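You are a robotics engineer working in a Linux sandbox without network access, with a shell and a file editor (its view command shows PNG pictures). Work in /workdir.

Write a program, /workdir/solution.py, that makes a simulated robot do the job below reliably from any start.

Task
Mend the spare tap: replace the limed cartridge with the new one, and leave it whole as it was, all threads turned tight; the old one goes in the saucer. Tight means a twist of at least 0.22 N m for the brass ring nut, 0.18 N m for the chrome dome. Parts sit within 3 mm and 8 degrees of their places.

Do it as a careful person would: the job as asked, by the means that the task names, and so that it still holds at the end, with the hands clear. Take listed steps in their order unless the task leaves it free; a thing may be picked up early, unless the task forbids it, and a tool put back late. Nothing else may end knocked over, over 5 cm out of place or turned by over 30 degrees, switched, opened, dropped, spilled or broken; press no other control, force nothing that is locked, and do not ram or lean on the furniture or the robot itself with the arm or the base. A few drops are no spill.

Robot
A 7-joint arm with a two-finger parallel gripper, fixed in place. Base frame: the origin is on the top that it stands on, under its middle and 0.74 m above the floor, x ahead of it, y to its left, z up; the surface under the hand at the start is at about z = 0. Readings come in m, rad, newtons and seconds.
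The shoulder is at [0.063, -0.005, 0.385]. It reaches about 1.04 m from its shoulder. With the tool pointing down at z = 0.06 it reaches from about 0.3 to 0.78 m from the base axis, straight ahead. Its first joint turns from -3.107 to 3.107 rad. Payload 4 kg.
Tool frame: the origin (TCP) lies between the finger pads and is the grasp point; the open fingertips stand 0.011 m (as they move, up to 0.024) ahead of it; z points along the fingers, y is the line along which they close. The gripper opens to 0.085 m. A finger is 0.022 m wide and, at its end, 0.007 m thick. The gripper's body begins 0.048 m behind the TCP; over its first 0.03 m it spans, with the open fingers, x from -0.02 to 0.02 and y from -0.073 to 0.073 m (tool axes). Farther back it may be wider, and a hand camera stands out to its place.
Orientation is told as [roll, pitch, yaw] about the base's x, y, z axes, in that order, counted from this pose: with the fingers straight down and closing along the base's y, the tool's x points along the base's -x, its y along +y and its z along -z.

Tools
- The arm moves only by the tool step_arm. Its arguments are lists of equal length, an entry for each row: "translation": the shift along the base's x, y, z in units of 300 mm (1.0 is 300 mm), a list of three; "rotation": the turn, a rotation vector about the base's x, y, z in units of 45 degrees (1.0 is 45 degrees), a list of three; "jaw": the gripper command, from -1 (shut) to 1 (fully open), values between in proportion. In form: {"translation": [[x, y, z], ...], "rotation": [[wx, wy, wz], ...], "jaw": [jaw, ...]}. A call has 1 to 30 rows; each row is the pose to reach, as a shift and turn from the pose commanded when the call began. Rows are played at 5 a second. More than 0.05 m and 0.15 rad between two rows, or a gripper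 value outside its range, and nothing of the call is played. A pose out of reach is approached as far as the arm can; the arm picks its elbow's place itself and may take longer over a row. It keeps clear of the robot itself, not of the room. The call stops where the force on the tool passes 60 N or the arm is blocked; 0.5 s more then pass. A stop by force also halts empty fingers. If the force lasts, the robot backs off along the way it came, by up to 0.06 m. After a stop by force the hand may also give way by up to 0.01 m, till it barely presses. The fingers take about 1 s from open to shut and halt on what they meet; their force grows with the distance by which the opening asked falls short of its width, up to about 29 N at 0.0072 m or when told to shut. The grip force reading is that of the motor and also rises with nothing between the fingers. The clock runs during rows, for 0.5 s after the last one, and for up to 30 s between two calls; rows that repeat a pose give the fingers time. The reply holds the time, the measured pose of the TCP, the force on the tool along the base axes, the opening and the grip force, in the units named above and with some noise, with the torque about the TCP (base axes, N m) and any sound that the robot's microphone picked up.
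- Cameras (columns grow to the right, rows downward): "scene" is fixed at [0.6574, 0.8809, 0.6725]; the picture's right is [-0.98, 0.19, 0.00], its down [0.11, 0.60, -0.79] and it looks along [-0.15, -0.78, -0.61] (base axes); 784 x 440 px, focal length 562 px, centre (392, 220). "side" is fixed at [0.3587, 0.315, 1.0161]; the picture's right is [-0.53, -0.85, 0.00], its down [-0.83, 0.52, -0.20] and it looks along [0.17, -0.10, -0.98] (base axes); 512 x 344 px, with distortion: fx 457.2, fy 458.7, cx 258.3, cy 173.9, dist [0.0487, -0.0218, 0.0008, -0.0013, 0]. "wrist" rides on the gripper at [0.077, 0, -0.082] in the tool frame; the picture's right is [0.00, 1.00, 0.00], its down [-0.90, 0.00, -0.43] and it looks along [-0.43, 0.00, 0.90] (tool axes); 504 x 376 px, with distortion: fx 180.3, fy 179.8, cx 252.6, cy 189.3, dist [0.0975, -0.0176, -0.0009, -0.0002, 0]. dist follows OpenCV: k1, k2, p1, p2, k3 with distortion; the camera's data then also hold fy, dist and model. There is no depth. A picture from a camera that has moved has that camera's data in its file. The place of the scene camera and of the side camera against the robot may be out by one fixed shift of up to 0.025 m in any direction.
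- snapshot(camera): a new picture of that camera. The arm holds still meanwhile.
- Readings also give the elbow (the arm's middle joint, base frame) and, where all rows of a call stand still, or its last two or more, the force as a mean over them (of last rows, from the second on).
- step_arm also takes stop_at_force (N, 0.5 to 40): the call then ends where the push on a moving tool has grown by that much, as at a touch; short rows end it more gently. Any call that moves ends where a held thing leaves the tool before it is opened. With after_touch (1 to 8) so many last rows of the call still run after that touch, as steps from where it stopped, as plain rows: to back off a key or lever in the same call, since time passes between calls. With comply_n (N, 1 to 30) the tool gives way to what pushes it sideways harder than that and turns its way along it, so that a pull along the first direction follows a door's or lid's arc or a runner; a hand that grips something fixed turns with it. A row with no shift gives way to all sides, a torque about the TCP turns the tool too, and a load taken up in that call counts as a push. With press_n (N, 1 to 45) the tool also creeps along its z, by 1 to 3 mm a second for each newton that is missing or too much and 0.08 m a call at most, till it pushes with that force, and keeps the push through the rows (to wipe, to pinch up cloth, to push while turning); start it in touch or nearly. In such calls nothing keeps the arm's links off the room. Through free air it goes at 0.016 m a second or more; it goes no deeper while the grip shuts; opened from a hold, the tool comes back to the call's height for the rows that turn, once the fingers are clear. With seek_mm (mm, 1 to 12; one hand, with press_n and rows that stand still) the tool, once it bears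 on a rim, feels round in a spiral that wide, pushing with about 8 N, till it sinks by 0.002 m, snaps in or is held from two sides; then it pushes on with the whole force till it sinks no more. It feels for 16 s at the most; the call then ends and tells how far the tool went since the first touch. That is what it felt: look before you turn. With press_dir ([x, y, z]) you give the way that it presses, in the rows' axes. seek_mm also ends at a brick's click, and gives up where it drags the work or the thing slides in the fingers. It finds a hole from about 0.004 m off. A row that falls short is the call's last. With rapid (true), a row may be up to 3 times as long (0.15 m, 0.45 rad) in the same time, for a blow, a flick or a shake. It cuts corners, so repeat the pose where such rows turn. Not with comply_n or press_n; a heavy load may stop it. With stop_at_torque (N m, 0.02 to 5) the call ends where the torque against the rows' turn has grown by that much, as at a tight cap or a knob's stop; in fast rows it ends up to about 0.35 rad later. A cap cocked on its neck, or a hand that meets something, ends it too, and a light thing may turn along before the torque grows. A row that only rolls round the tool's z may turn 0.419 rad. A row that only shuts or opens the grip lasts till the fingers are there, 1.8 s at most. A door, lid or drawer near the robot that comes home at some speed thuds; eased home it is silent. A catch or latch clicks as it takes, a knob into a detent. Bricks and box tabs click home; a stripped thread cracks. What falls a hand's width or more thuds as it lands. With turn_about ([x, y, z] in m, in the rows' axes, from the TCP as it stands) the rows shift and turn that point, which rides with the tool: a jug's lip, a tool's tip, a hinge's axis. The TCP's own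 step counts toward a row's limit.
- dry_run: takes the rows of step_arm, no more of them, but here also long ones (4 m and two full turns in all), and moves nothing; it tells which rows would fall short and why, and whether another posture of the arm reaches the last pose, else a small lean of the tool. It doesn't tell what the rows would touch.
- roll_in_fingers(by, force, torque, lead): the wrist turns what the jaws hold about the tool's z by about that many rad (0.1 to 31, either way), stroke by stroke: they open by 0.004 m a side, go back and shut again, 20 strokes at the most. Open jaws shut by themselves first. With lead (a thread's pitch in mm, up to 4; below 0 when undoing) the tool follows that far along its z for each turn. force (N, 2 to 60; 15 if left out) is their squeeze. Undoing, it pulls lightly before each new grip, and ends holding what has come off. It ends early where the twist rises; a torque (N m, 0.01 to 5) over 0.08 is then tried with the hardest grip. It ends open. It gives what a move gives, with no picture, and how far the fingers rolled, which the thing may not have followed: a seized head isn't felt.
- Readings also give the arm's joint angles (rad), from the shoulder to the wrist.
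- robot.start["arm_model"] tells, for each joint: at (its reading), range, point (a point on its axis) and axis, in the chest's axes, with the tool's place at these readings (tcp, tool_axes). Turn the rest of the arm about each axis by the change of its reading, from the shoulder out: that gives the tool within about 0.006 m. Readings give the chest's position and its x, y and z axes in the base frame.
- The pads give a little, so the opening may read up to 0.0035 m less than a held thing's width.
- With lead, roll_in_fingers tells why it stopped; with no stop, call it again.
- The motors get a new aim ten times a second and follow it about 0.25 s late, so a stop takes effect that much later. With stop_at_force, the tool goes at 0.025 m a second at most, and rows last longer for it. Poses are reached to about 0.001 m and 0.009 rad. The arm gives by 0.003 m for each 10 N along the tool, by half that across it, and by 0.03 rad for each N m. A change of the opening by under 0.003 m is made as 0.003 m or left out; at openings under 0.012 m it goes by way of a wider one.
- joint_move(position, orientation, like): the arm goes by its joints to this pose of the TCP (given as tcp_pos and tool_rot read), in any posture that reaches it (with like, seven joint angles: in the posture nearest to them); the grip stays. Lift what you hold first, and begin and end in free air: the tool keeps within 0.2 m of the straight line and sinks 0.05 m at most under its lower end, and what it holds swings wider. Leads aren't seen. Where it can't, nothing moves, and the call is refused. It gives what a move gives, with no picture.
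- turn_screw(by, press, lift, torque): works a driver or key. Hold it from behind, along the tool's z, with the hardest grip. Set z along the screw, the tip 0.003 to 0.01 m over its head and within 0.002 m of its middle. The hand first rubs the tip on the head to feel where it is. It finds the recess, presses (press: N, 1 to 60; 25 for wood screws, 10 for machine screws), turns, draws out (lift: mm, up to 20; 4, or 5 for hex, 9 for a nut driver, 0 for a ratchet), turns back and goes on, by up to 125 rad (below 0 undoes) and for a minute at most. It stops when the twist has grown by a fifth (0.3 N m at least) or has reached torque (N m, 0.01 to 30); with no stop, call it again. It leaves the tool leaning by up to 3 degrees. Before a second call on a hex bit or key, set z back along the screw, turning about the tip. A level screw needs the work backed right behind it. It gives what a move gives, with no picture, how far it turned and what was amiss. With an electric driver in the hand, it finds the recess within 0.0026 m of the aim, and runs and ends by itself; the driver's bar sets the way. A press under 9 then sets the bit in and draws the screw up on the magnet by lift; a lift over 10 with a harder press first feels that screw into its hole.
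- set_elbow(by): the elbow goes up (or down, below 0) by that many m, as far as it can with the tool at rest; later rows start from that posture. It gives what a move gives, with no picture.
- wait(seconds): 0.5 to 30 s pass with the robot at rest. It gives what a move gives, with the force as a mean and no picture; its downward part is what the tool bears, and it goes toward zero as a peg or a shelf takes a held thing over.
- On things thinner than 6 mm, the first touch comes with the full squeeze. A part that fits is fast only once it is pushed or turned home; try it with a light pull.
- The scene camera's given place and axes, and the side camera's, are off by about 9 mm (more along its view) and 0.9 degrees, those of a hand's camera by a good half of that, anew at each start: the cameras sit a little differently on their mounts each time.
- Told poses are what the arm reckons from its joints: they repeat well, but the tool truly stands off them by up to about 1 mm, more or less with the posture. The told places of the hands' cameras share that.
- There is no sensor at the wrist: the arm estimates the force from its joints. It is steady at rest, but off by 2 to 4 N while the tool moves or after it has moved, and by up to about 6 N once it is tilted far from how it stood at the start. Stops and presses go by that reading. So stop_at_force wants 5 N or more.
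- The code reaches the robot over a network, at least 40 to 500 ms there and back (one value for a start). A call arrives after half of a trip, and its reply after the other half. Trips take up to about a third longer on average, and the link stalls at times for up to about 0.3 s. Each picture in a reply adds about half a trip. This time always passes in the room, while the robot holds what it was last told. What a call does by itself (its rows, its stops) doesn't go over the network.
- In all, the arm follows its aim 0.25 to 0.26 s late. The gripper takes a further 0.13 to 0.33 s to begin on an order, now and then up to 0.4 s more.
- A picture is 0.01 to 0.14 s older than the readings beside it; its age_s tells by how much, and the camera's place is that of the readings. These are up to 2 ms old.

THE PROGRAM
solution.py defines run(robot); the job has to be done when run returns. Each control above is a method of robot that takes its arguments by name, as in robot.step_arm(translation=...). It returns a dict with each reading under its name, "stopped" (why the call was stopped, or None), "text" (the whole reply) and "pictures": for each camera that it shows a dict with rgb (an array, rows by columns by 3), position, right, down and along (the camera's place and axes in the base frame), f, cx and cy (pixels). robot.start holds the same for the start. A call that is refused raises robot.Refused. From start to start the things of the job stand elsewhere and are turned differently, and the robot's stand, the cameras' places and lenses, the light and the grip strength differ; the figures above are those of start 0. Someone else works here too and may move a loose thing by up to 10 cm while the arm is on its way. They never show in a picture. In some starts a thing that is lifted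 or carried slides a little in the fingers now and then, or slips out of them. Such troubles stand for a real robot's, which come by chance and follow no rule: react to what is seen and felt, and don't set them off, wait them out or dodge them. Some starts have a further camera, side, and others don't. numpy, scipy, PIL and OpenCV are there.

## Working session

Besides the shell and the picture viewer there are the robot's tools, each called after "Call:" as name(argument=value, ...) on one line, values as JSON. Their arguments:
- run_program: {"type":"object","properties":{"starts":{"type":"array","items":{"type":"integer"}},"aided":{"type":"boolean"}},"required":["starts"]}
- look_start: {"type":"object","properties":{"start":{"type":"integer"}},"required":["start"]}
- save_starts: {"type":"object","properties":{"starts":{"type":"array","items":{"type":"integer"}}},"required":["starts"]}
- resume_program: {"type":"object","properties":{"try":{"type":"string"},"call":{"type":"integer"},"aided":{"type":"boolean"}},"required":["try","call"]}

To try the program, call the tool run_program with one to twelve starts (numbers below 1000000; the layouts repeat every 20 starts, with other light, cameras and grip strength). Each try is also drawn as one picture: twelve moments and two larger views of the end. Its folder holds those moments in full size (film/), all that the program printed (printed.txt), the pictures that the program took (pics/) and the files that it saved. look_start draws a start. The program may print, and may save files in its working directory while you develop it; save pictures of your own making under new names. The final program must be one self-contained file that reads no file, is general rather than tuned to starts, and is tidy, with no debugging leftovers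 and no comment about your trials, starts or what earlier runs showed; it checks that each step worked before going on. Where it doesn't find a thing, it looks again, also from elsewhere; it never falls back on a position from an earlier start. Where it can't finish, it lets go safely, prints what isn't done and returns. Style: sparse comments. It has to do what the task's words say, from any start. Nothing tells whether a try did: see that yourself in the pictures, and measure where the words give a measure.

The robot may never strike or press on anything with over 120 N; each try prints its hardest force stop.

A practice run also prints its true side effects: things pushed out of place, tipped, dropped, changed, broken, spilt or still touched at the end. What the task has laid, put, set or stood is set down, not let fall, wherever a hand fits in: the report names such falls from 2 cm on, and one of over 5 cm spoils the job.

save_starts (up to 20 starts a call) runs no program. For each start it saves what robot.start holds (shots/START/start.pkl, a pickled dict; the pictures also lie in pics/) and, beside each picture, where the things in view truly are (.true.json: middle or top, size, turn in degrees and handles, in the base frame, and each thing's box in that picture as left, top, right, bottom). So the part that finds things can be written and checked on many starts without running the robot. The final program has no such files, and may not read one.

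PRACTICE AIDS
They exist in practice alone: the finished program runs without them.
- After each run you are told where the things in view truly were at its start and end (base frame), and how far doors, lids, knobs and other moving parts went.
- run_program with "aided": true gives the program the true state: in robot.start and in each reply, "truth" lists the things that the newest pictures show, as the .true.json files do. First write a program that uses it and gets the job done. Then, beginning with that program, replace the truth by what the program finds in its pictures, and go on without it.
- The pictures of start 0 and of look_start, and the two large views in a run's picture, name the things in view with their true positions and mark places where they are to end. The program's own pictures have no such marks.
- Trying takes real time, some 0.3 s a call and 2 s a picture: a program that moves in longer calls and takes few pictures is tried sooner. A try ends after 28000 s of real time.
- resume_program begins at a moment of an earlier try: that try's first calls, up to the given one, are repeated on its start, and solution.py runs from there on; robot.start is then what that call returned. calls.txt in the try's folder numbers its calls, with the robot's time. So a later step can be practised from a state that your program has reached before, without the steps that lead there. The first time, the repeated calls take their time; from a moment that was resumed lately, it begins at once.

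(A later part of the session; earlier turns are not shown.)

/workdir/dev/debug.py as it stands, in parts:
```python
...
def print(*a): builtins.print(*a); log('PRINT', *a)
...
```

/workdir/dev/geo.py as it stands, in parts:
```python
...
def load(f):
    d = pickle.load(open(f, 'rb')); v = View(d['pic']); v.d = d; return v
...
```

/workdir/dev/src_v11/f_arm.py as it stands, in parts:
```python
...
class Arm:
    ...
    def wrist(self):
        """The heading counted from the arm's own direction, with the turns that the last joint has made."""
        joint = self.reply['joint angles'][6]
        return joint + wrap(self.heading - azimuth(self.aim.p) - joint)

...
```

```bash
cd /workdir && cat dev/build.sh; cat dev/debug.py; cat dev/hooks.py; cat dev/brief.py
```

```text
#!/bin/sh
cd /workdir
if [ "$1" = clean ]; then cat dev/src/*.py > solution.py; else cat dev/src/*.py dev/debug.py dev/hooks.py > solution.py; fi
python3 -m py_compile solution.py && wc -l solution.py

# ---------------- debug wrapper (not part of the final program) ----------------
import pickle, traceback, time, builtins
np.set_printoptions(precision=4, suppress=True, linewidth=250)
LOG = open('log.txt', 'w'); META = []; TRUTH = {}; DEPTH = [0]; JOB = [None]; NPIC = [0]; STACK = []
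TN = {'lever': 'chrome lever', 'dome': 'chrome dome', 'nut': 'brass ring nut', 'old cartridge': 'limed cartridge', 'new cartridge': 'new cartridge'}
def log(*a): builtins.print(' ' * len(STACK), *a, file=LOG, flush=True)
def print(*a): builtins.print(*a); log('PRINT', *a)
def fmt(x):
    if isinstance(x, Pose): return 'P(%.4f %.4f %.4f y%.1f t%.0f)' % (*x.p, np.degrees(x.yaw), np.degrees(x.tilt))
    if isinstance(x, Part): return x.name
    if isinstance(x, Grip): return 'G(%.4f %.4f %.4f h%.2f l%.2f o%.3f b%.2f)' % (*x.p, *x[1:])
    if isinstance(x, (float, np.floating)): return '%.4f' % x
    if isinstance(x, (tuple, list)): return '(' + ' '.join(fmt(y) for y in x[:6]) + ')'
    if isinstance(x, np.ndarray): return str(x) if x.size < 12 else 'arr'
    if isinstance(x, (View, Shape, Job, Eyes, Arm, Bench, Hand)): return ''
    return str(x)[:40]
class Proxy:
    def __init__(s, robot): s.r = robot; s.start = robot.start; s.Refused = robot.Refused; s.last = {}; s.note(robot.start); s.t = 0; s.n = 0
    def note(s, o):
        for t in o.get('truth') or []:
            TRUTH[t['name']] = t
            v = (t.get('centre', t.get('top')), t.get('yaw'), t.get('tilt')); l = s.last.get(t['name'])
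            held = JOB[0] and JOB[0].hand.part and TN[JOB[0].hand.part.name] == t['name']
            if not l or norm(np.subtract(v[0], l[0])) > .0019 or abs(wrap(np.radians((v[1] or 0) - (l[1] or 0)))) > .03 or abs((v[2] or 0) - (l[2] or 0)) > 1:
                log('TRUTH', 'held' if held else '', t['name'], v); s.last[t['name']] = v
    def __getattr__(s, name):
        def call(**kw):
            try: o = getattr(s.r, name)(**kw); s.n += 1
            except s.Refused as e: log('REFUSED', name, str(e)[:200]); raise
            s.note(o)
            if name == 'snapshot':
                j = JOB[0]; a = j.arm; NPIC[0] += 1; pic = o['pictures'][kw['camera']]
                META.append(dict(n=NPIC[0], stack=list(STACK), pic={k: v for k, v in pic.items() if k != 'rgb'}, png=cv2.imencode('.png', pic['rgb'])[1], p=a.tool.p, R=a.tool.axes, gap=a.gap, mount=a.mount, shift=np.median(a.camera_shifts, 0) if a.camera_shifts else np.zeros(3),
                                 held=j.hand.part and j.hand.part.name, hold=j.hand.hold and (j.hand.hold.p.copy(), j.hand.hold.axes), truth=dict(TRUTH), seen=[t['name'] for t in o.get('truth') or []]))
                log('pic', NPIC[0])
            else:
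                skip = ('time', 'tcp_pos', 'tool_rot', 'contact_force', 'torque:', 'finger_gap', 'gripper_force', 'joint', 'elbow', 'chest', 'mean force')
                ex = ' // '.join(l for l in o['text'].split('\n') if not l.startswith(skip)); s.t = o['time']
                log('.', s.n, name, {k: v for k, v in kw.items() if k not in ('translation', 'rotation', 'jaw', 'position', 'orientation', 'like')} or '', 't', o['time'], o['tcp_pos'], 'F', o['contact_force'], 'Tz', o['torque'][2], 'gap', o['finger_gap'], 'q7', o['joint angles'][6], 'el %.2f' % (np.subtract(o['elbow'], SHOULDER) @ way(azimuth(np.array(o['tcp_pos'])) + PI / 2)), ex[:200])
            return o
        return call
def trace(owner, name):
    f = owner[name] if isinstance(owner, dict) else getattr(owner, name)
    def g(*a, **k):
        label = name + ' ' + ' '.join(x.name for x in a if isinstance(x, Part))
        if not isinstance(owner, dict): log('>', name, fmt(a))
        STACK.append(label.strip()); t0 = time.process_time()
        try: r = f(*a, **k)
        finally: STACK.pop()
        if r is not None: log('<', name, fmt(r), 'cpu %.1f' % (time.process_time() - t0))
        return r
    if isinstance(owner, dict): owner[name] = g
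    else: setattr(owner, name, g)
for n in ('find_mark', 'calibrate', 'find_key', 'fit_resting', 'fit_perched', 'fit_propped', 'evidence'):
    if n in globals(): trace(globals(), n)
for n, f in list(vars(Eyes).items()):
    if callable(f) and not isinstance(f, staticmethod) and n not in ('__init__', 'look_round', 'sweep', 'look_down_on', 'look_out_at', 'look_from', 'look_closely', 'look_about', 'try_look', 'board_guesses', 'saucer_guesses', 'odd_spots'): trace(Eyes, n)
for n, f in list(vars(Job).items()):
    if callable(f) and not isinstance(f, staticmethod) and n not in ('__init__', 'run', 'attempt'): trace(Job, n)
for n, f in list(vars(Hand).items()):
    if callable(f) and n not in ('__init__', 'holding', 'check', 'underside', 'easiest'): trace(Hand, n)
_fit = fit
def fit(*a):
    r = _fit(*a)
    if not STACK[-1].startswith('fit_'): log('fit', fmt(r))
    return r
trace(Bench, 'parking')
HOOKS = []
def after(owner, name, hook):
    f = getattr(owner, name)
    def g(self, *a, **k):
        r = f(self, *a, **k); hook(self, *a); return r
    setattr(owner, name, g)
def before(owner, name, hook):
    f = getattr(owner, name)
    def g(self, *a, **k):
        hook(self, *a); return f(self, *a, **k)
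    setattr(owner, name, g)
def extra_look(tag):
    def hook(self, *a):
        STACK.append(tag); JOB[0].arm.look(); STACK.pop()
    return hook
def run(robot):
    proxy = Proxy(robot); job = JOB[0] = Job(proxy)
    try: job.run()
    except Exception: log(traceback.format_exc()); builtins.print(traceback.format_exc()[-200:])
    finally:
        builtins.print('t', proxy.t, 'calls', proxy.n, 'pics', NPIC[0])
        b = job.eyes.bench
        pickle.dump(dict(meta=META, tap=b and (b.tap.p, b.tap.yaw), saucer=b and b.saucer.p, bare=b and b.bare, middle=b and b.middle), open('meta.pkl', 'wb'))
before(Hand, 'let_go', extra_look('recover'))
import sys,re
run,start=sys.argv[1:3]; lo=int(sys.argv[3]) if len(sys.argv)>3 else 0; hi=int(sys.argv[4]) if len(sys.argv)>4 else 10**9
n=0; pend={}
for l in open(f'/workdir/runs/{run}_start{start}/log.txt'):
    s=l.strip()
    m=re.match(r'\. (\d+) ',s)
    if m: n=int(m.group(1))
    if not lo<=n<=hi: continue
    if s.startswith('TRUTH'):
        name=re.sub(r'TRUTH +(held )?','',s).split(' (')[0]; pend[name]=s[6:]; continue
    keep=re.match(r'PRINT|REFUSED|> (drag|tip_over|close_on|pick_off_tap|park )|< (examine|inspect|parking|search_tap)|< touch_down False',s) or ("stopped in" in s and "force on the tool changed" not in s) or 'out of reach' in s or 'leant' in s
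    if s.startswith(('< fit_','< evid')) and '-f' in sys.argv: keep=True
    if keep:
        for v in pend.values(): print('      T',v)
        pend={}
        if s.startswith('. '): s=re.sub(r' F \[.*?gap','gap',s).replace('out of reach, approached as far as the arm can','OOR')
        print(n,re.sub(r' +',' ',re.sub(r' cpu.*','',s))[:260])
```

```bash
cd /workdir && cat > dev/probe.py <<'EOF'
def run(robot):
    s = robot.start
    print(s['text'][:900])
    o = robot.snapshot(camera='scene')
    for t in o.get('truth') or []:
        print(t['name'], t.get('centre', t.get('top')), t.get('yaw'), t.get('tilt'))
    robot.snapshot(camera='wrist')
EOF
cp dev/probe.py solution.py
```

```text
(no output)
```

Call:
resume_program(try="056_start2025", call=272, aided=true)

```text
start 2025: the program ran to its end; ended at 596 s after 2 calls; force stops 0; side effects: none; picture: runs/058_start2025/film.png
truly, at the start (base frame, m): spare tap body middle [0.05, 0.497, 0.067], turned -113.0 degrees; new cartridge middle [0.131, 0.251, 0.033], turned -73.0 degrees; chrome dome middle [0.032, 0.454, 0.137], turned -113.0 degrees; chrome lever middle [0.046, 0.488, 0.173], turned -113.0 degrees; scrap top [0.139, 0.793, 0.005], turned -55.0 degrees
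truly, at the end (base frame, m): spare tap body middle [0.05, 0.497, 0.067], turned -113.0 degrees; new cartridge middle [0.131, 0.251, 0.033], turned -73.0 degrees; brass ring nut middle [-0.098, 0.555, 0.01], turned 150.0 degrees; chrome dome middle [0.333, 0.576, 0.019], turned -117.0 degrees; chrome lever middle [0.239, 0.687, 0.016], turned -106.0 degrees; limed cartridge middle [0.138, 0.793, 0.038], turned -96.0 degrees; scrap top [0.139, 0.793, 0.005], turned -55.0 degrees; spare tap leaflet middle [0.334, 0.27, 0.133], turned -93.0 degrees
time: 594.7
tcp_pos: [0.1301, 0.2525, 0.2362]
tool_rot: [0.002, 0.003, 1.871]
contact_force: [-0.1, 0.1, -0.9]
mean force: [-0.17, 0.09, -1.03]
torque: [-0.02, 0.04, -0.23]
finger_gap: 0.0201
gripper_force: 0.0
joint angles: [1.335, 0.182, 0.047, 2.323, -0.014, 0.641, -2.55]
elbow: [0.0831, 0.073, 0.7989]
joints allow a turn about the tool's z of: [0.524, -6.283]
chest position: [0.0001, 0.0001, 0.3848]
chest axes: [[1.0, 0.0, 0.0], [0.0, 1.0, 0.0], [0.0, 0.0, 1.0]]
heard: thud
spare tap body [0.05, 0.497, 0.067] -113.0 0
new cartridge [0.131, 0.251, 0.033] -73.0 0
brass ring nut [-0.098, 0.555, 0.01] 150.0 0
chrome dome [0.333, 0.576, 0.019] -117.0 0
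chrome lever [0.239, 0.687, 0.016] -106.0 0
limed cartridge [0.138, 0.793, 0.038] -96.0 0
scrap [0.139, 0.793, 0.005] -55.0 None
spare tap leaflet [0.334, 0.27, 0.133] -93.0 0
```

Call:
resume_program(try="056_start2025", call=377, aided=true)

```text
start 2025: the program ran to its end; ended at 963 s after 2 calls; force stops 0; side effects: none; picture: runs/059_start2025/film.png
truly, at the start (base frame, m): spare tap body middle [0.05, 0.497, 0.067], turned -113.0 degrees; new cartridge middle [0.131, 0.251, 0.033], turned -73.0 degrees; chrome dome middle [0.032, 0.454, 0.137], turned -113.0 degrees; chrome lever middle [0.046, 0.488, 0.173], turned -113.0 degrees; scrap top [0.139, 0.793, 0.005], turned -55.0 degrees
truly, at the end (base frame, m): spare tap body middle [0.05, 0.497, 0.067], turned -113.0 degrees; new cartridge middle [0.022, 0.308, 0.017], turned -135.0 degrees; brass ring nut middle [-0.098, 0.555, 0.01], turned 150.0 degrees; chrome dome middle [0.333, 0.576, 0.019], turned -117.0 degrees; chrome lever middle [0.239, 0.687, 0.016], turned -106.0 degrees; limed cartridge middle [0.138, 0.793, 0.038], turned -96.0 degrees; scrap top [0.139, 0.793, 0.005], turned -55.0 degrees; spare tap leaflet middle [0.334, 0.27, 0.133], turned -93.0 degrees
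time: 962.0
tcp_pos: [0.0969, 0.3245, 0.2353]
tool_rot: [0.005, -0.002, -2.461]
contact_force: [0.1, -1.0, 0.5]
mean force: [0.02, -0.99, 0.36]
torque: [0.08, -0.02, -0.09]
finger_gap: 0.0201
gripper_force: 0.0
joint angles: [1.147, 0.337, -0.387, 2.129, 0.195, 0.714, -0.983]
elbow: [0.1211, 0.122, 0.7829]
joints allow a turn about the tool's z of: [2.443, -5.236]
chest position: [0.0001, 0.0001, 0.3848]
chest axes: [[1.0, 0.0, 0.0], [0.0, 1.0, 0.0], [0.0, 0.0, 1.0]]
heard: thud
stops so far: 1
spare tap body [0.05, 0.497, 0.067] -113.0 0
new cartridge [0.026, 0.313, 0.018] -135.0 90
brass ring nut [-0.098, 0.555, 0.01] 150.0 0
chrome dome [0.333, 0.576, 0.019] -117.0 0
chrome lever [0.239, 0.687, 0.016] -106.0 0
limed cartridge [0.138, 0.793, 0.038] -96.0 0
scrap [0.139, 0.793, 0.005] -55.0 None
spare tap leaflet [0.334, 0.27, 0.133] -93.0 0
```

```bash
cd /workdir && awk '{print $1, $2, $4}' runs/056_start2025/calls.txt | sed -n 380,800p | awk '{s=$3; if (s=="step_arm") s="."; else if (s=="snapshot") s="P"; else s=" ["$1" "s"] "; printf "%s", s; if ($1%20==0) printf " <%d %s>\n", $1, $2}'
```

```text
 [380 joint_move]  <380 977.8>
.P..P...P...P....P. [400 set_elbow]  <400 1019.2>
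P..P..P..P..P...P... <420 1106.3>
 [421 set_elbow] ..... [427 joint_move] ..P...P...... <440 1200.4>
............P....P.. <460 1261.6>
..P... [467 joint_move] ........... [479 joint_move] . <480 1347.3>
............ [493 joint_move] ...P... <500 1392.5>
P...P... [509 joint_move] ......... [519 joint_move] . <520 1470.5>
....... [528 joint_move] .. [531 joint_move] ......... <540 1516.5>
 [541 joint_move] .. [544 joint_move] ....... [552 joint_move] .. [555 joint_move] ..... <560 1566.0>
... [564 joint_move] ..P..P...P...P.. <580 1611.0>
..P. [585 set_elbow] P..P...P.... [598 set_elbow] . [600 set_elbow]  <600 1663.6>
. [602 set_elbow] .... [607 joint_move] ..P....P.. [618 set_elbow] P. <620 1749.0>
..... [626 joint_move] ...P.... [635 joint_move] ...P. <640 1822.5>
... [644 joint_move] ...P.... [653 joint_move] . [655 set_elbow] ...P. <660 1900.4>
..P...P...P...P.. [678 set_elbow] .P <680 1990.0>
... [684 joint_move] .. [687 joint_move] ....... [695 joint_move] .. [698 joint_move] .. <700 2068.7>
...... [707 joint_move] .. [710 joint_move] ........ [719 joint_move] . <720 2115.7>
.P..P...P...P....... <740 2161.4>
..... [746 joint_move] ..P..P...P...P <760 2201.3>
......... [770 joint_move] ...P.P..P. <780 2254.5>
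.P...P...P........ [799 joint_move] . <800 2350.6>
```

Call:
resume_program(try="056_start2025", call=506, aided=true)

```text
start 2025: the program ran to its end; ended at 1425 s after 2 calls; force stops 0; side effects: none; picture: runs/060_start2025/film.png
truly, at the start (base frame, m): spare tap body middle [0.05, 0.497, 0.067], turned -113.0 degrees; new cartridge middle [0.131, 0.251, 0.033], turned -73.0 degrees; chrome dome middle [0.032, 0.454, 0.137], turned -113.0 degrees; chrome lever middle [0.046, 0.488, 0.173], turned -113.0 degrees; scrap top [0.139, 0.793, 0.005], turned -55.0 degrees
truly, at the end (base frame, m): spare tap body middle [0.05, 0.497, 0.067], turned -113.0 degrees; new cartridge middle [0.022, 0.308, 0.017], turned -135.0 degrees; brass ring nut middle [-0.098, 0.555, 0.01], turned 150.0 degrees; chrome dome middle [0.333, 0.576, 0.019], turned -117.0 degrees; chrome lever middle [0.239, 0.687, 0.016], turned -106.0 degrees; limed cartridge middle [0.138, 0.793, 0.038], turned -96.0 degrees; scrap top [0.139, 0.793, 0.005], turned -55.0 degrees; spare tap leaflet middle [0.334, 0.27, 0.133], turned -93.0 degrees; saucer middle [0.139, 0.793, 0.011], turned -55.0 degrees
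time: 1423.6
tcp_pos: [0.4144, 0.5621, 0.2347]
tool_rot: [0.002, 0.002, -2.515]
contact_force: [0.0, -0.9, -0.5]
torque: [-0.01, 0.17, -0.13]
finger_gap: 0.0547
gripper_force: 0.1
joint angles: [1.047, 1.009, 0.122, 0.768, -0.103, 1.367, -0.335]
elbow: [0.2432, 0.3062, 0.608]
joints allow a turn about the tool's z of: [2.967, -3.665]
chest position: [0.0001, 0.0001, 0.3848]
chest axes: [[1.0, 0.0, 0.0], [0.0, 1.0, 0.0], [0.0, 0.0, 1.0]]
stops so far: 1
spare tap body [0.05, 0.497, 0.067] -113.0 0
new cartridge [0.022, 0.308, 0.017] -135.0 90
brass ring nut [-0.098, 0.555, 0.01] 150.0 0
chrome dome [0.333, 0.576, 0.019] -117.0 0
chrome lever [0.239, 0.687, 0.016] -106.0 0
limed cartridge [0.138, 0.793, 0.038] -96.0 0
scrap [0.139, 0.793, 0.005] -55.0 None
spare tap leaflet [0.334, 0.27, 0.133] -93.0 0
saucer [0.139, 0.793, 0.011] -55.0 0
```

Call:
resume_program(try="056_start2025", call=566, aided=true)

```text
start 2025: the program ran to its end; ended at 1571 s after 2 calls; force stops 0; side effects: none; picture: runs/061_start2025/film.png
truly, at the start (base frame, m): spare tap body middle [0.05, 0.497, 0.067], turned -113.0 degrees; new cartridge middle [0.131, 0.251, 0.033], turned -73.0 degrees; chrome dome middle [0.032, 0.454, 0.137], turned -113.0 degrees; chrome lever middle [0.046, 0.488, 0.173], turned -113.0 degrees; scrap top [0.139, 0.793, 0.005], turned -55.0 degrees
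truly, at the end (base frame, m): spare tap body middle [0.05, 0.497, 0.067], turned -113.0 degrees; new cartridge middle [0.022, 0.308, 0.017], turned -135.0 degrees; brass ring nut middle [-0.098, 0.555, 0.01], turned 150.0 degrees; chrome dome middle [0.333, 0.576, 0.019], turned -117.0 degrees; chrome lever middle [0.239, 0.687, 0.016], turned -106.0 degrees; limed cartridge middle [0.138, 0.793, 0.038], turned -96.0 degrees; scrap top [0.139, 0.793, 0.005], turned -55.0 degrees; spare tap leaflet middle [0.335, 0.271, 0.133], turned -93.0 degrees
time: 1569.2
tcp_pos: [0.042, 0.4029, 0.2402]
tool_rot: [0.003, 0.002, -1.522]
contact_force: [1.4, 0.4, 1.6]
torque: [-0.06, 0.18, -0.1]
finger_gap: 0.0
gripper_force: 25.0
joint angles: [1.398, 0.454, -0.297, 1.895, 0.183, 0.817, -0.173]
elbow: [0.0972, 0.1792, 0.764]
joints allow a turn about the tool's z of: [1.571, -4.189]
chest position: [0.0001, 0.0001, 0.3848]
chest axes: [[1.0, 0.0, 0.0], [0.0, 1.0, 0.0], [0.0, 0.0, 1.0]]
hardest press of base, trunk or arm so far: 68 N
stops so far: 5
spare tap body [0.05, 0.497, 0.067] -113.0 0
new cartridge [0.022, 0.308, 0.017] -135.0 90
brass ring nut [-0.098, 0.555, 0.01] 150.0 0
chrome dome [0.333, 0.576, 0.019] -117.0 0
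chrome lever [0.239, 0.687, 0.016] -106.0 0
limed cartridge [0.138, 0.793, 0.038] -96.0 0
scrap [0.139, 0.793, 0.005] -55.0 None
spare tap leaflet [0.335, 0.271, 0.133] -93.0 0
```

Call:
resume_program(try="056_start2025", call=721, aided=true)

```text
start 2025: the program ran to its end; ended at 2105 s after 2 calls; force stops 0; side effects: none; picture: runs/062_start2025/film.png
truly, at the start (base frame, m): spare tap body middle [0.05, 0.497, 0.067], turned -113.0 degrees; new cartridge middle [0.131, 0.251, 0.033], turned -73.0 degrees; chrome dome middle [0.032, 0.454, 0.137], turned -113.0 degrees; chrome lever middle [0.046, 0.488, 0.173], turned -113.0 degrees; scrap top [0.139, 0.793, 0.005], turned -55.0 degrees
truly, at the end (base frame, m): spare tap body middle [0.05, 0.497, 0.067], turned -113.0 degrees; new cartridge middle [0.022, 0.308, 0.017], turned -135.0 degrees; brass ring nut middle [-0.098, 0.555, 0.01], turned 150.0 degrees; chrome dome middle [0.333, 0.576, 0.019], turned -117.0 degrees; chrome lever middle [0.239, 0.687, 0.016], turned -106.0 degrees; limed cartridge middle [0.138, 0.793, 0.038], turned -96.0 degrees; scrap top [0.139, 0.793, 0.005], turned -55.0 degrees; spare tap leaflet middle [0.335, 0.271, 0.133], turned -93.0 degrees
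time: 2103.7
tcp_pos: [0.0419, 0.4031, 0.2399]
tool_rot: [-0.004, 0.003, -1.52]
contact_force: [-0.9, 0.1, -0.3]
torque: [-0.06, -0.11, -0.09]
finger_gap: 0.0
gripper_force: 25.0
joint angles: [1.396, 0.454, -0.291, 1.895, 0.169, 0.813, -0.155]
elbow: [0.0972, 0.1792, 0.764]
joints allow a turn about the tool's z of: [1.571, -4.189]
chest position: [0.0001, 0.0001, 0.3848]
chest axes: [[1.0, 0.0, 0.0], [0.0, 1.0, 0.0], [0.0, 0.0, 1.0]]
hardest press of base, trunk or arm so far: 69 N
stops so far: 13
spare tap body [0.05, 0.497, 0.067] -113.0 0
new cartridge [0.022, 0.308, 0.017] -135.0 90
brass ring nut [-0.098, 0.555, 0.01] 150.0 0
chrome dome [0.333, 0.576, 0.019] -117.0 0
chrome lever [0.239, 0.687, 0.016] -106.0 0
limed cartridge [0.138, 0.793, 0.038] -96.0 0
scrap [0.139, 0.793, 0.005] -55.0 None
spare tap leaflet [0.335, 0.271, 0.133] -93.0 0
```

Call:
resume_program(try="056_start2025", call=516, aided=true)

```text
start 2025: the program ran to its end; ended at 1454 s after 2 calls; force stops 0; side effects: none; picture: runs/063_start2025/film.png
truly, at the start (base frame, m): spare tap body middle [0.05, 0.497, 0.067], turned -113.0 degrees; new cartridge middle [0.131, 0.251, 0.033], turned -73.0 degrees; chrome dome middle [0.032, 0.454, 0.137], turned -113.0 degrees; chrome lever middle [0.046, 0.488, 0.173], turned -113.0 degrees; scrap top [0.139, 0.793, 0.005], turned -55.0 degrees
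truly, at the end (base frame, m): spare tap body middle [0.05, 0.497, 0.067], turned -113.0 degrees; new cartridge middle [0.022, 0.308, 0.017], turned -135.0 degrees; brass ring nut middle [-0.098, 0.555, 0.01], turned 150.0 degrees; chrome dome middle [0.333, 0.576, 0.019], turned -117.0 degrees; chrome lever middle [0.239, 0.687, 0.016], turned -106.0 degrees; limed cartridge middle [0.138, 0.793, 0.038], turned -96.0 degrees; scrap top [0.139, 0.793, 0.005], turned -55.0 degrees; saucer middle [0.139, 0.793, 0.011], turned -55.0 degrees
time: 1452.5
tcp_pos: [0.3865, 0.722, 0.2352]
tool_rot: [-0.002, 0.801, -1.998]
contact_force: [-0.8, 0.8, 1.5]
torque: [-0.32, -0.01, -0.27]
finger_gap: 0.0
gripper_force: 25.0
joint angles: [1.147, 0.89, 0.005, 1.367, -0.065, 0.084, 0.061]
elbow: [0.1992, 0.2962, 0.65]
joints allow a turn about the tool's z of: [4.189, -4.189]
chest position: [0.0001, 0.0001, 0.3848]
chest axes: [[1.0, 0.0, 0.0], [0.0, 1.0, 0.0], [0.0, 0.0, 1.0]]
stops so far: 1
spare tap body [0.05, 0.497, 0.067] -113.0 0
new cartridge [0.022, 0.308, 0.017] -135.0 90
brass ring nut [-0.098, 0.555, 0.01] 150.0 0
chrome dome [0.333, 0.576, 0.019] -117.0 0
chrome lever [0.239, 0.687, 0.016] -106.0 0
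limed cartridge [0.138, 0.793, 0.038] -96.0 0
scrap [0.139, 0.793, 0.005] -55.0 None
saucer [0.139, 0.793, 0.011] -55.0 0
```

```bash
cd /workdir && sed -n 500,570p runs/056_start2025/calls.txt | tr '\n' ';'; ls runs/063_start2025/pics
```

```text
500 1392.5 s step_arm;501 1392.9 s snapshot;502 1394.7 s step_arm;503 1397.6 s step_arm;504 1400.7 s step_arm;505 1401.2 s snapshot;506 1433.4 s step_arm;507 1435.4 s step_arm;508 1437.5 s step_arm;509 1438.7 s joint_move;510 1441.2 s step_arm;511 1443.1 s step_arm;512 1452.6 s step_arm;513 1454.9 s step_arm;514 1457.6 s step_arm;515 1459.7 s step_arm;516 1462.1 s step_arm;517 1464.7 s step_arm;518 1466.6 s step_arm;519 1467.8 s joint_move;520 1470.5 s step_arm;521 1474.3 s step_arm;522 1476.2 s step_arm;523 1477.6 s step_arm;524 1480.9 s step_arm;525 1482.4 s step_arm;526 1484.6 s step_arm;527 1486.9 s step_arm;528 1491.5 s joint_move;529 1493.4 s step_arm;530 1494.7 s step_arm;531 1495.9 s joint_move;532 1498.7 s step_arm;533 1502.4 s step_arm;534 1504.4 s step_arm;535 1505.8 s step_arm;536 1507.1 s step_arm;537 1510.4 s step_arm;538 1512.0 s step_arm;539 1514.1 s step_arm;540 1516.5 s step_arm;541 1520.9 s joint_move;542 1522.8 s step_arm;543 1524.2 s step_arm;544 1525.4 s joint_move;545 1528.2 s step_arm;546 1532.0 s step_arm;547 1533.9 s step_arm;548 1537.2 s step_arm;549 1538.7 s step_arm;550 1540.8 s step_arm;551 1543.3 s step_arm;552 1547.8 s joint_move;553 1549.6 s step_arm;554 1551.0 s step_arm;555 1552.1 s joint_move;556 1554.9 s step_arm;557 1558.7 s step_arm;558 1560.6 s step_arm;559 1563.9 s step_arm;560 1566.0 s step_arm;561 1569.8 s step_arm;562 1572.5 s step_arm;563 1574.6 s step_arm;564 1576.4 s joint_move;565 1577.8 s step_arm;566 1579.5 s step_arm;567 1579.9 s snapshot;568 1583.8 s step_arm;569 1585.4 s step_arm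;570 1585.8 s snapshot;583_scene.json
583_scene.png
584_wrist.json
584_wrist.png
```

```bash
cd /workdir && ls runs/056_start2025/pics | head -8; python3 - <<'EOF'
import json,glob,os
calls=[l.split() for l in open('runs/056_start2025/calls.txt')]
snaps=[int(c[0]) for c in calls if c[-1]=='snapshot']
fs=sorted(glob.glob('runs/056_start2025/pics/*wrist.json'), key=lambda f:int(os.path.basename(f).split('_')[0]))
print(len(snaps),len(fs))
off=len(fs)-len(snaps)
for n,f in zip(snaps,fs[off:]):
    if 360<n<830:
        j=json.load(open(f))
        import numpy as np
        p=np.array(j['position']);a=np.array(j['along'])
        print(n,os.path.basename(f),p.round(3),(p-a*p[2]/a[2]).round(2))
EOF
```

```text
000_scene.json
000_scene.png
000_side.json
000_side.png
000_wrist.json
000_wrist.png
006_wrist.json
006_wrist.png
160 161
364 422_wrist.json [0.04  0.478 0.323] [0.05 0.32 0.  ]
368 426_wrist.json [0.134 0.247 0.194] [0.11 0.34 0.  ]
382 441_wrist.json [0.04  0.478 0.322] [0.04 0.32 0.  ]
385 444_wrist.json [0.037 0.362 0.307] [-0.11  0.35  0.  ]
389 448_wrist.json [-0.049  0.493  0.307] [-0.07  0.35  0.  ]
393 452_wrist.json [0.107 0.503 0.306] [0.09 0.36 0.  ]
398 458_wrist.json [0.027 0.53  0.512] [0.04 0.28 0.  ]
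401 461_wrist.json [-0.033  0.41   0.512] [0.17 0.55 0.  ]
404 466_wrist.json [0.101 0.42  0.512] [-0.12  0.53  0.  ]
407 469_wrist.json [-0.04   0.371  0.327] [0.11 0.41 0.  ]
410 472_wrist.json [-0.306  0.601  0.405] [-0.22  0.43  0.  ]
413 475_wrist.json [-0.008  0.626  0.214] [0.   0.52 0.  ]
417 480_wrist.json [0.058 0.334 0.172] [0.14 0.34 0.  ]
430 493_wrist.json [0.289 0.122 0.405] [0.42 0.26 0.  ]
434 498_wrist.json [0.143 0.36  0.171] [0.07 0.32 0.  ]
453 518_wrist.json [0.198 0.474 0.171] [0.12 0.5  0.  ]
458 523_wrist.json [0.16  0.625 0.171] [0.24 0.63 0.  ]
463 529_wrist.json [0.31  0.582 0.171] [0.24 0.63 0.  ]
497 564_wrist.json [0.333 0.591 0.266] [0.22 0.64 0.  ]
501 568_wrist.json [0.248 0.709 0.266] [0.26 0.58 0.  ]
505 572_wrist.json [0.477 0.605 0.266] [0.37 0.53 0.  ]
567 636_wrist.json [0.038 0.478 0.323] [0.04 0.32 0.  ]
570 639_wrist.json [0.037 0.364 0.306] [-0.11  0.35  0.  ]
574 644_wrist.json [-0.051  0.492  0.306] [-0.01  0.35  0.  ]
578 648_wrist.json [0.105 0.503 0.306] [0.09 0.36 0.  ]
583 654_wrist.json [0.025 0.53  0.512] [0.04 0.28 0.  ]
586 657_wrist.json [-0.033  0.41   0.512] [0.17 0.55 0.  ]
589 661_wrist.json [0.1   0.419 0.512] [-0.12  0.53  0.  ]
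593 665_wrist.json [0.07  0.306 0.172] [0.15 0.31 0.  ]
610 683_wrist.json [0.156 0.328 0.171] [0.08 0.29 0.  ]
615 688_wrist.json [0.113 0.283 0.172] [0.18 0.33 0.  ]
619 692_wrist.json [-0.016  0.195  0.327] [-0.03  0.35  0.  ]
630 705_wrist.json [0.13  0.699 0.249] [0.14 0.76 0.  ]
639 714_wrist.json [0.066 0.724 0.249] [0.1  0.78 0.  ]
648 723_wrist.json [0.2   0.709 0.249] [0.17 0.77 0.  ]
659 735_wrist.json [0.044 0.359 0.171] [-0.04  0.35  0.  ]
663 739_wrist.json [-0.089  0.515  0.266] [-0.06  0.39  0.  ]
667 743_wrist.json [0.136 0.511 0.215] [0.12 0.41 0.  ]
671 747_wrist.json [0.145 0.259 0.172] [0.08 0.31 0.  ]
675 751_wrist.json [0.111 0.411 0.171] [0.1  0.33 0.  ]
680 757_wrist.json [0.084 0.325 0.171] [0.15 0.28 0.  ]
722 800_wrist.json [0.038 0.478 0.322] [ 0.04  0.32 -0.  ]
725 803_wrist.json [0.037 0.363 0.306] [-0.11  0.35  0.  ]
729 807_wrist.json [-0.05   0.493  0.306] [-0.02  0.35  0.  ]
733 811_wrist.json [0.106 0.503 0.307] [0.09 0.36 0.  ]
749 827_wrist.json [0.039 0.478 0.322] [0.05 0.32 0.  ]
752 830_wrist.json [0.038 0.363 0.306] [-0.11  0.35  0.  ]
756 834_wrist.json [-0.049  0.493  0.306] [-0.06  0.35  0.  ]
760 839_wrist.json [0.107 0.503 0.306] [0.09 0.36 0.  ]
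774 854_wrist.json [0.026 0.53  0.512] [0.04 0.28 0.  ]
776 856_wrist.json [-0.032  0.409  0.512] [0.17 0.55 0.  ]
779 860_wrist.json [0.101 0.418 0.512] [-0.12  0.53  0.  ]
782 863_wrist.json [0.18  0.367 0.171] [0.14 0.44 0.  ]
786 867_wrist.json [0.147 0.518 0.171] [0.14 0.44 0.  ]
790 871_wrist.json [0.12  0.433 0.171] [0.14 0.35 0.  ]
803 885_wrist.json [0.182 0.369 0.17 ] [0.14 0.44 0.  ]
808 890_wrist.json [0.149 0.522 0.171] [0.21 0.58 0.  ]
812 894_wrist.json [0.121 0.436 0.17 ] [0.14 0.36 0.  ]
817 900_wrist.json [0.027 0.53  0.511] [0.04 0.28 0.  ]
819 902_wrist.json [-0.031  0.41   0.511] [0.17 0.55 0.  ]
822 907_wrist.json [0.101 0.418 0.511] [-0.12  0.53  0.  ]
825 910_wrist.json [0.139 0.326 0.171] [0.06 0.34 0.  ]
```

```bash
cd /workdir && python3 - <<'EOF'
import cv2,numpy as np
ns=[458,461,466,469,472,475,480,493,498,518,523,529,564,568,572]
ims=[]
for n in ns:
    im=cv2.imread(f'runs/056_start2025/pics/{n}_wrist.png'); im=cv2.resize(im,(420,313)); cv2.putText(im,str(n),(5,20),0,.7,(0,255,255),2); ims.append(im)
cv2.imwrite('/tmp/a.png',np.vstack([np.hstack(ims[i:i+3]) for i in range(0,15,3)]))
EOF
```

```text
(no output)
```

View /tmp/a.png

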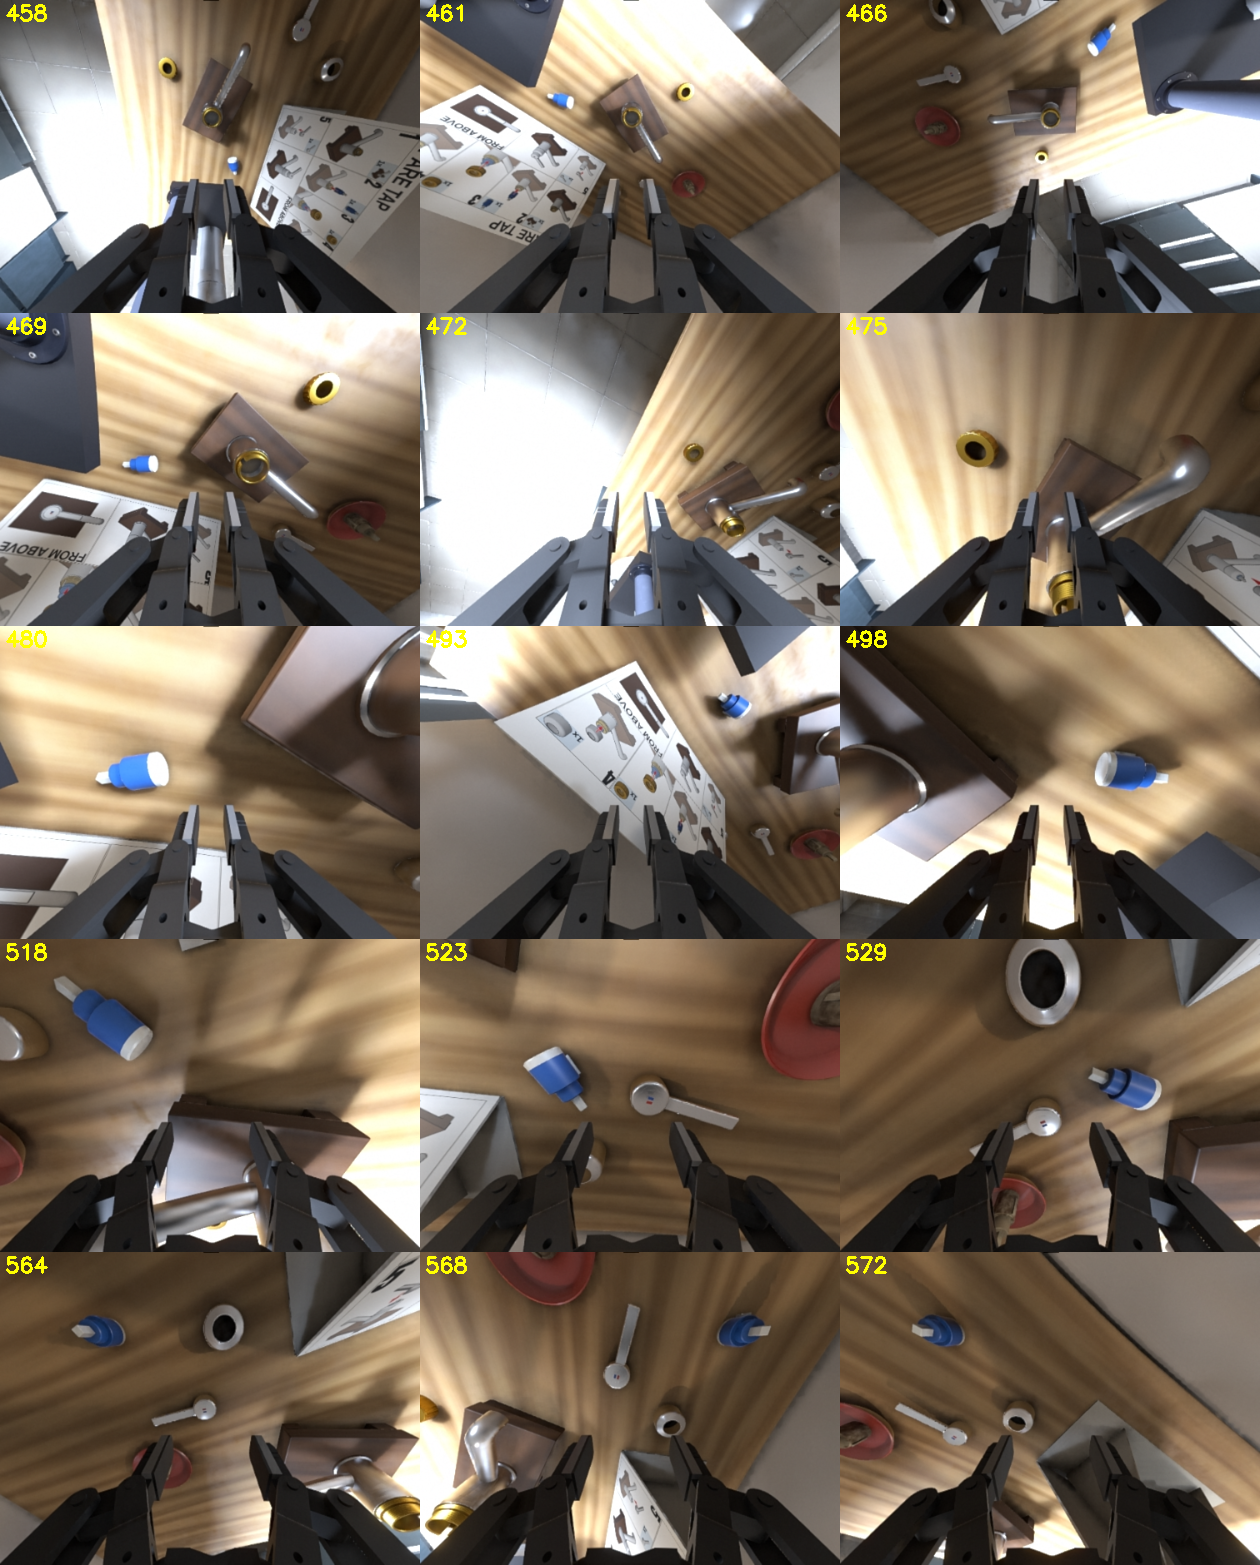

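```bash
cd /workdir && python3 - <<'EOF'
import json,glob,os
import cv2,numpy as np
calls=[l.split() for l in open('runs/056_start2025/calls.txt')]
snaps=[int(c[0]) for c in calls if c[-1]=='snapshot']
fs=sorted(glob.glob('runs/056_start2025/pics/*wrist.png'), key=lambda f:int(os.path.basename(f).split('_')[0]))[1:]
m=dict(zip(snaps,fs))
print([n for n in snaps if n>825])
ns=[567,593,680,722,749,774,776,782,803,984,1000,1003]
ims=[]
for n in ns:
    im=cv2.imread(m[n]); im=cv2.resize(im,(420,313)); cv2.putText(im,'call %d'%n,(5,20),0,.7,(0,255,255),2); ims.append(im)
cv2.imwrite('/tmp/a.png',np.vstack([np.hstack(ims[i:i+3]) for i in range(0,12,3)]))
EOF
```

```text
[830, 834, 855, 859, 865, 894, 898, 902, 928, 933, 938, 942, 948, 954, 967, 972, 978, 981, 984, 1000, 1003, 1007, 1011, 1016, 1019, 1022, 1026, 1037, 1041, 1044, 1047, 1050, 1053, 1056, 1059, 1071, 1075, 1105, 1108, 1118, 1122, 1152, 1155, 1163, 1167, 1178, 1181, 1184]
```

View /tmp/a.png

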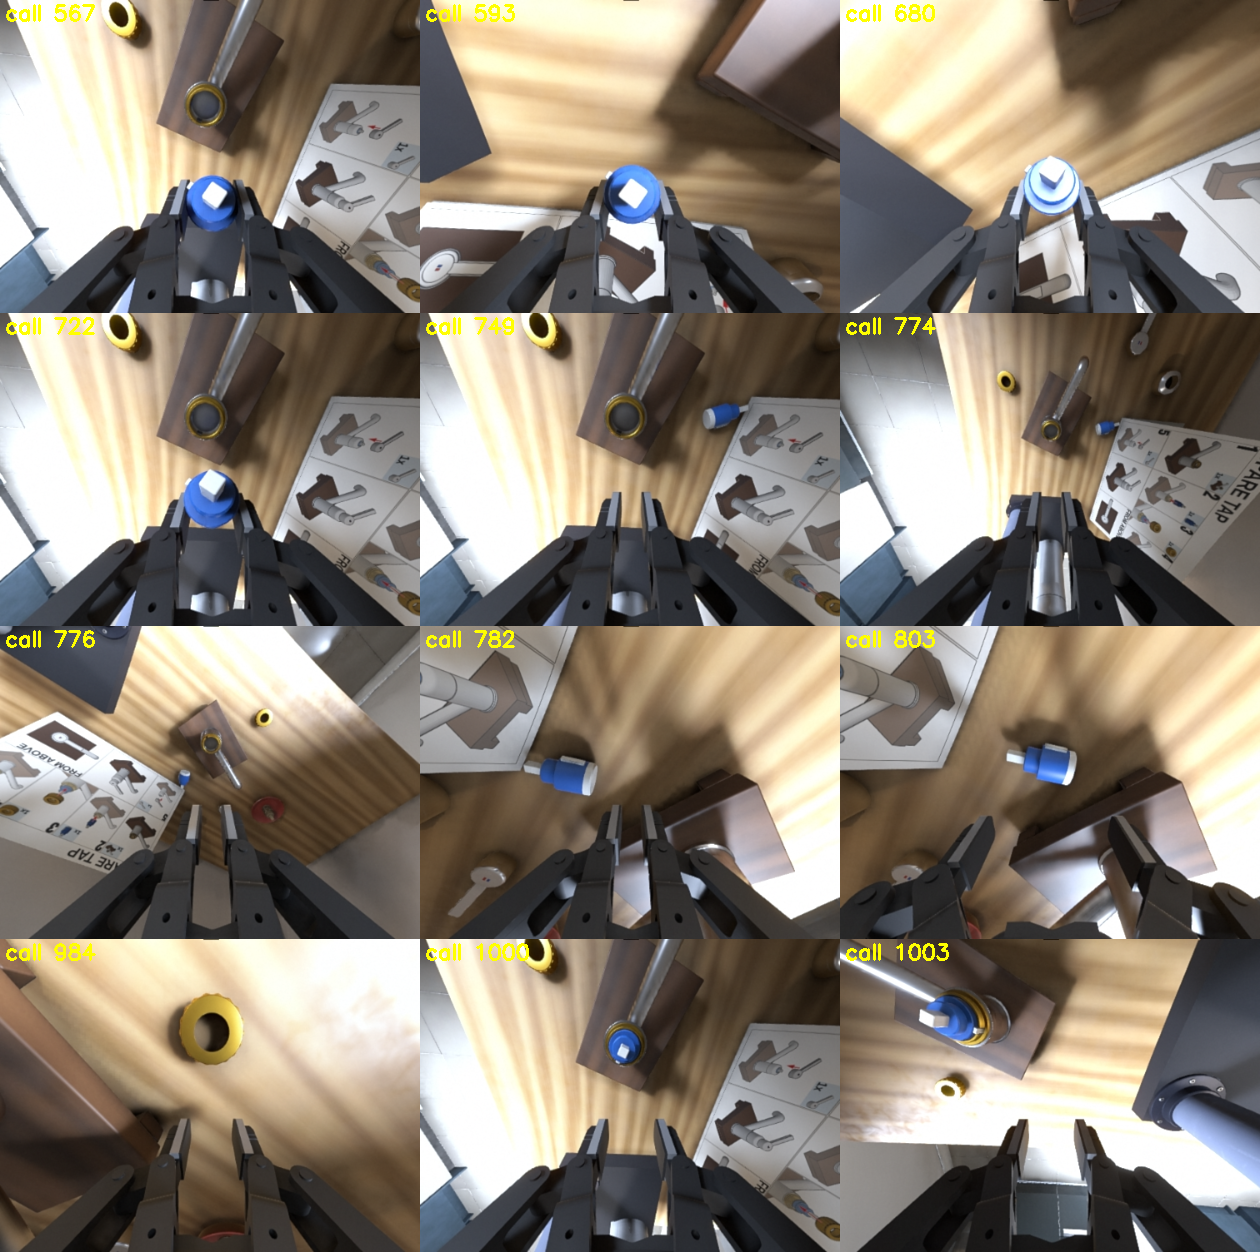

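Call:
resume_program(try="056_start2025", call=522, aided=true)

```text
start 2025: the program ran to its end; ended at 1468 s after 2 calls; force stops 0; side effects: none; picture: runs/064_start2025/film.png
truly, at the start (base frame, m): spare tap body middle [0.05, 0.497, 0.067], turned -113.0 degrees; new cartridge middle [0.131, 0.251, 0.033], turned -73.0 degrees; chrome dome middle [0.032, 0.454, 0.137], turned -113.0 degrees; chrome lever middle [0.046, 0.488, 0.173], turned -113.0 degrees; scrap top [0.139, 0.793, 0.005], turned -55.0 degrees
truly, at the end (base frame, m): spare tap body middle [0.05, 0.497, 0.067], turned -113.0 degrees; new cartridge middle [0.022, 0.308, 0.017], turned -135.0 degrees; brass ring nut middle [-0.098, 0.555, 0.01], turned 150.0 degrees; chrome dome middle [0.333, 0.576, 0.019], turned -117.0 degrees; chrome lever middle [0.239, 0.687, 0.016], turned -106.0 degrees; limed cartridge middle [0.138, 0.793, 0.038], turned -96.0 degrees; scrap top [0.139, 0.793, 0.005], turned -55.0 degrees; saucer middle [0.139, 0.793, 0.011], turned -55.0 degrees; spare tap leaflet middle [0.334, 0.27, 0.133], turned -93.0 degrees
time: 1466.6
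tcp_pos: [0.1783, 0.5927, 0.0965]
tool_rot: [0.005, 0.798, -0.145]
contact_force: [1.4, 0.9, -0.8]
torque: [-0.29, 0.36, 0.01]
finger_gap: 0.0
gripper_force: 25.0
joint angles: [0.656, 1.658, -1.443, 0.913, 0.752, 1.351, 1.578]
elbow: [0.3992, 0.2482, 0.354]
joints allow a turn about the tool's z of: [5.236, -1.571]
chest position: [0.0001, 0.0001, 0.3848]
chest axes: [[1.0, 0.0, 0.0], [0.0, 1.0, 0.0], [0.0, 0.0, 1.0]]
stops so far: 1
spare tap body [0.05, 0.497, 0.067] -113.0 0
new cartridge [0.022, 0.308, 0.017] -135.0 90
brass ring nut [-0.098, 0.555, 0.01] 150.0 0
chrome dome [0.333, 0.576, 0.019] -117.0 0
chrome lever [0.239, 0.687, 0.016] -106.0 0
limed cartridge [0.138, 0.793, 0.038] -96.0 0
scrap [0.139, 0.793, 0.005] -55.0 None
saucer [0.139, 0.793, 0.011] -55.0 0
spare tap leaflet [0.334, 0.27, 0.133] -93.0 0
```

```bash
cd /workdir && python3 - <<'EOF'
import json,glob,os
import cv2,numpy as np
calls=[l.split() for l in open('runs/056_start2025/calls.txt')]
snaps=[int(c[0]) for c in calls if c[-1]=='snapshot']
fs=sorted(glob.glob('runs/056_start2025/pics/*wrist.png'), key=lambda f:int(os.path.basename(f).split('_')[0]))[1:]
m=dict(zip(snaps,fs))
ns=[1016,1019,1026,1037,1041,1044,1047,1050,1053,1059,1071,1075]
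ims=[]
for n in ns:
    im=cv2.imread(m[n]); im=cv2.resize(im,(420,313)); cv2.putText(im,'call %d'%n,(5,20),0,.7,(0,255,255),2); ims.append(im)
cv2.imwrite('/tmp/a.png',np.vstack([np.hstack(ims[i:i+3]) for i in range(0,12,3)]))
EOF
sed -n 1010,1110p runs/056_start2025/calls.txt | sed 's/ s step_arm//' | tr '\n' ';'
cat > solution.py <<'EOF'
def run(robot):
    def show(o): print([l for l in o['text'].split('\n') if not l.startswith(('chest','torque','contact','gripper','finger','time','mean'))])
    show(robot.start)
    for by in (.06,.15,.3):
        try: show(robot.set_elbow(by=by))
        except robot.Refused as e: print('refused', e)
    show(robot.step_arm(translation=[[0,0,-k*.035/.3] for k in range(1,6)], rotation=[[0,0,0]]*5, jaw=[-1]*5))
    for by in (.3,):
        try: show(robot.set_elbow(by=by))
        except robot.Refused as e: print('refused', e)
EOF
```

```text
1010 3061.8;1011 3062.2 s snapshot;1012 3068.2;1013 3070.3;1014 3071.8;1015 3073.6;1016 3074.0 s snapshot;1017 3078.8;1018 3081.0 s set_elbow;1019 3081.4 s snapshot;1020 3086.5;1021 3090.8;1022 3091.2 s snapshot;1023 3095.5;1024 3099.4;1025 3106.4;1026 3106.8 s snapshot;1027 3109.0;1028 3113.6;1029 3118.1;1030 3119.5;1031 3121.0;1032 3122.3;1033 3124.0;1034 3133.4 s joint_move;1035 3136.6;1036 3143.5;1037 3143.9 s snapshot;1038 3176.1;1039 3179.6;1040 3182.9;1041 3183.3 s snapshot;1042 3187.5;1043 3194.4;1044 3194.8 s snapshot;1045 3197.4;1046 3199.9;1047 3200.3 s snapshot;1048 3234.2;1049 3242.1;1050 3242.5 s snapshot;1051 3245.0;1052 3249.7;1053 3250.2 s snapshot;1054 3251.8;1055 3253.2;1056 3253.6 s snapshot;1057 3258.5;1058 3266.4;1059 3266.8 s snapshot;1060 3269.3;1061 3274.0;1062 3278.6;1063 3286.7;1064 3289.3;1065 3290.7;1066 3292.0;1067 3294.6;1068 3297.3;1069 3299.6;1070 3304.6;1071 3305.0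 s snapshot;1072 3306.8;1073 3309.5;1074 3310.9;1075 3311.4 s snapshot;1076 3313.8;1077 3315.2;1078 3316.5;1079 3319.1;1080 3320.5;1081 3388.0 s roll_in_fingers;1082 3434.2 s roll_in_fingers;1083 3436.1;1084 3437.5;1085 3438.8;1086 3441.3;1087 3442.6;1088 3443.9;1089 3446.0;1090 3451.3;1091 3463.9 s roll_in_fingers;1092 3465.8;1093 3467.1;1094 3468.4;1095 3469.9;1096 3472.2;1097 3477.8;1098 3479.7;1099 3481.0;1100 3483.1;1101 3484.7;1102 3486.8;1103 3488.3;1104 3490.6;1105 3491.0 s snapshot;1106 3495.7;1107 3502.9;1108 3503.3 s snapshot;1109 3505.2;1110 3507.0;
```

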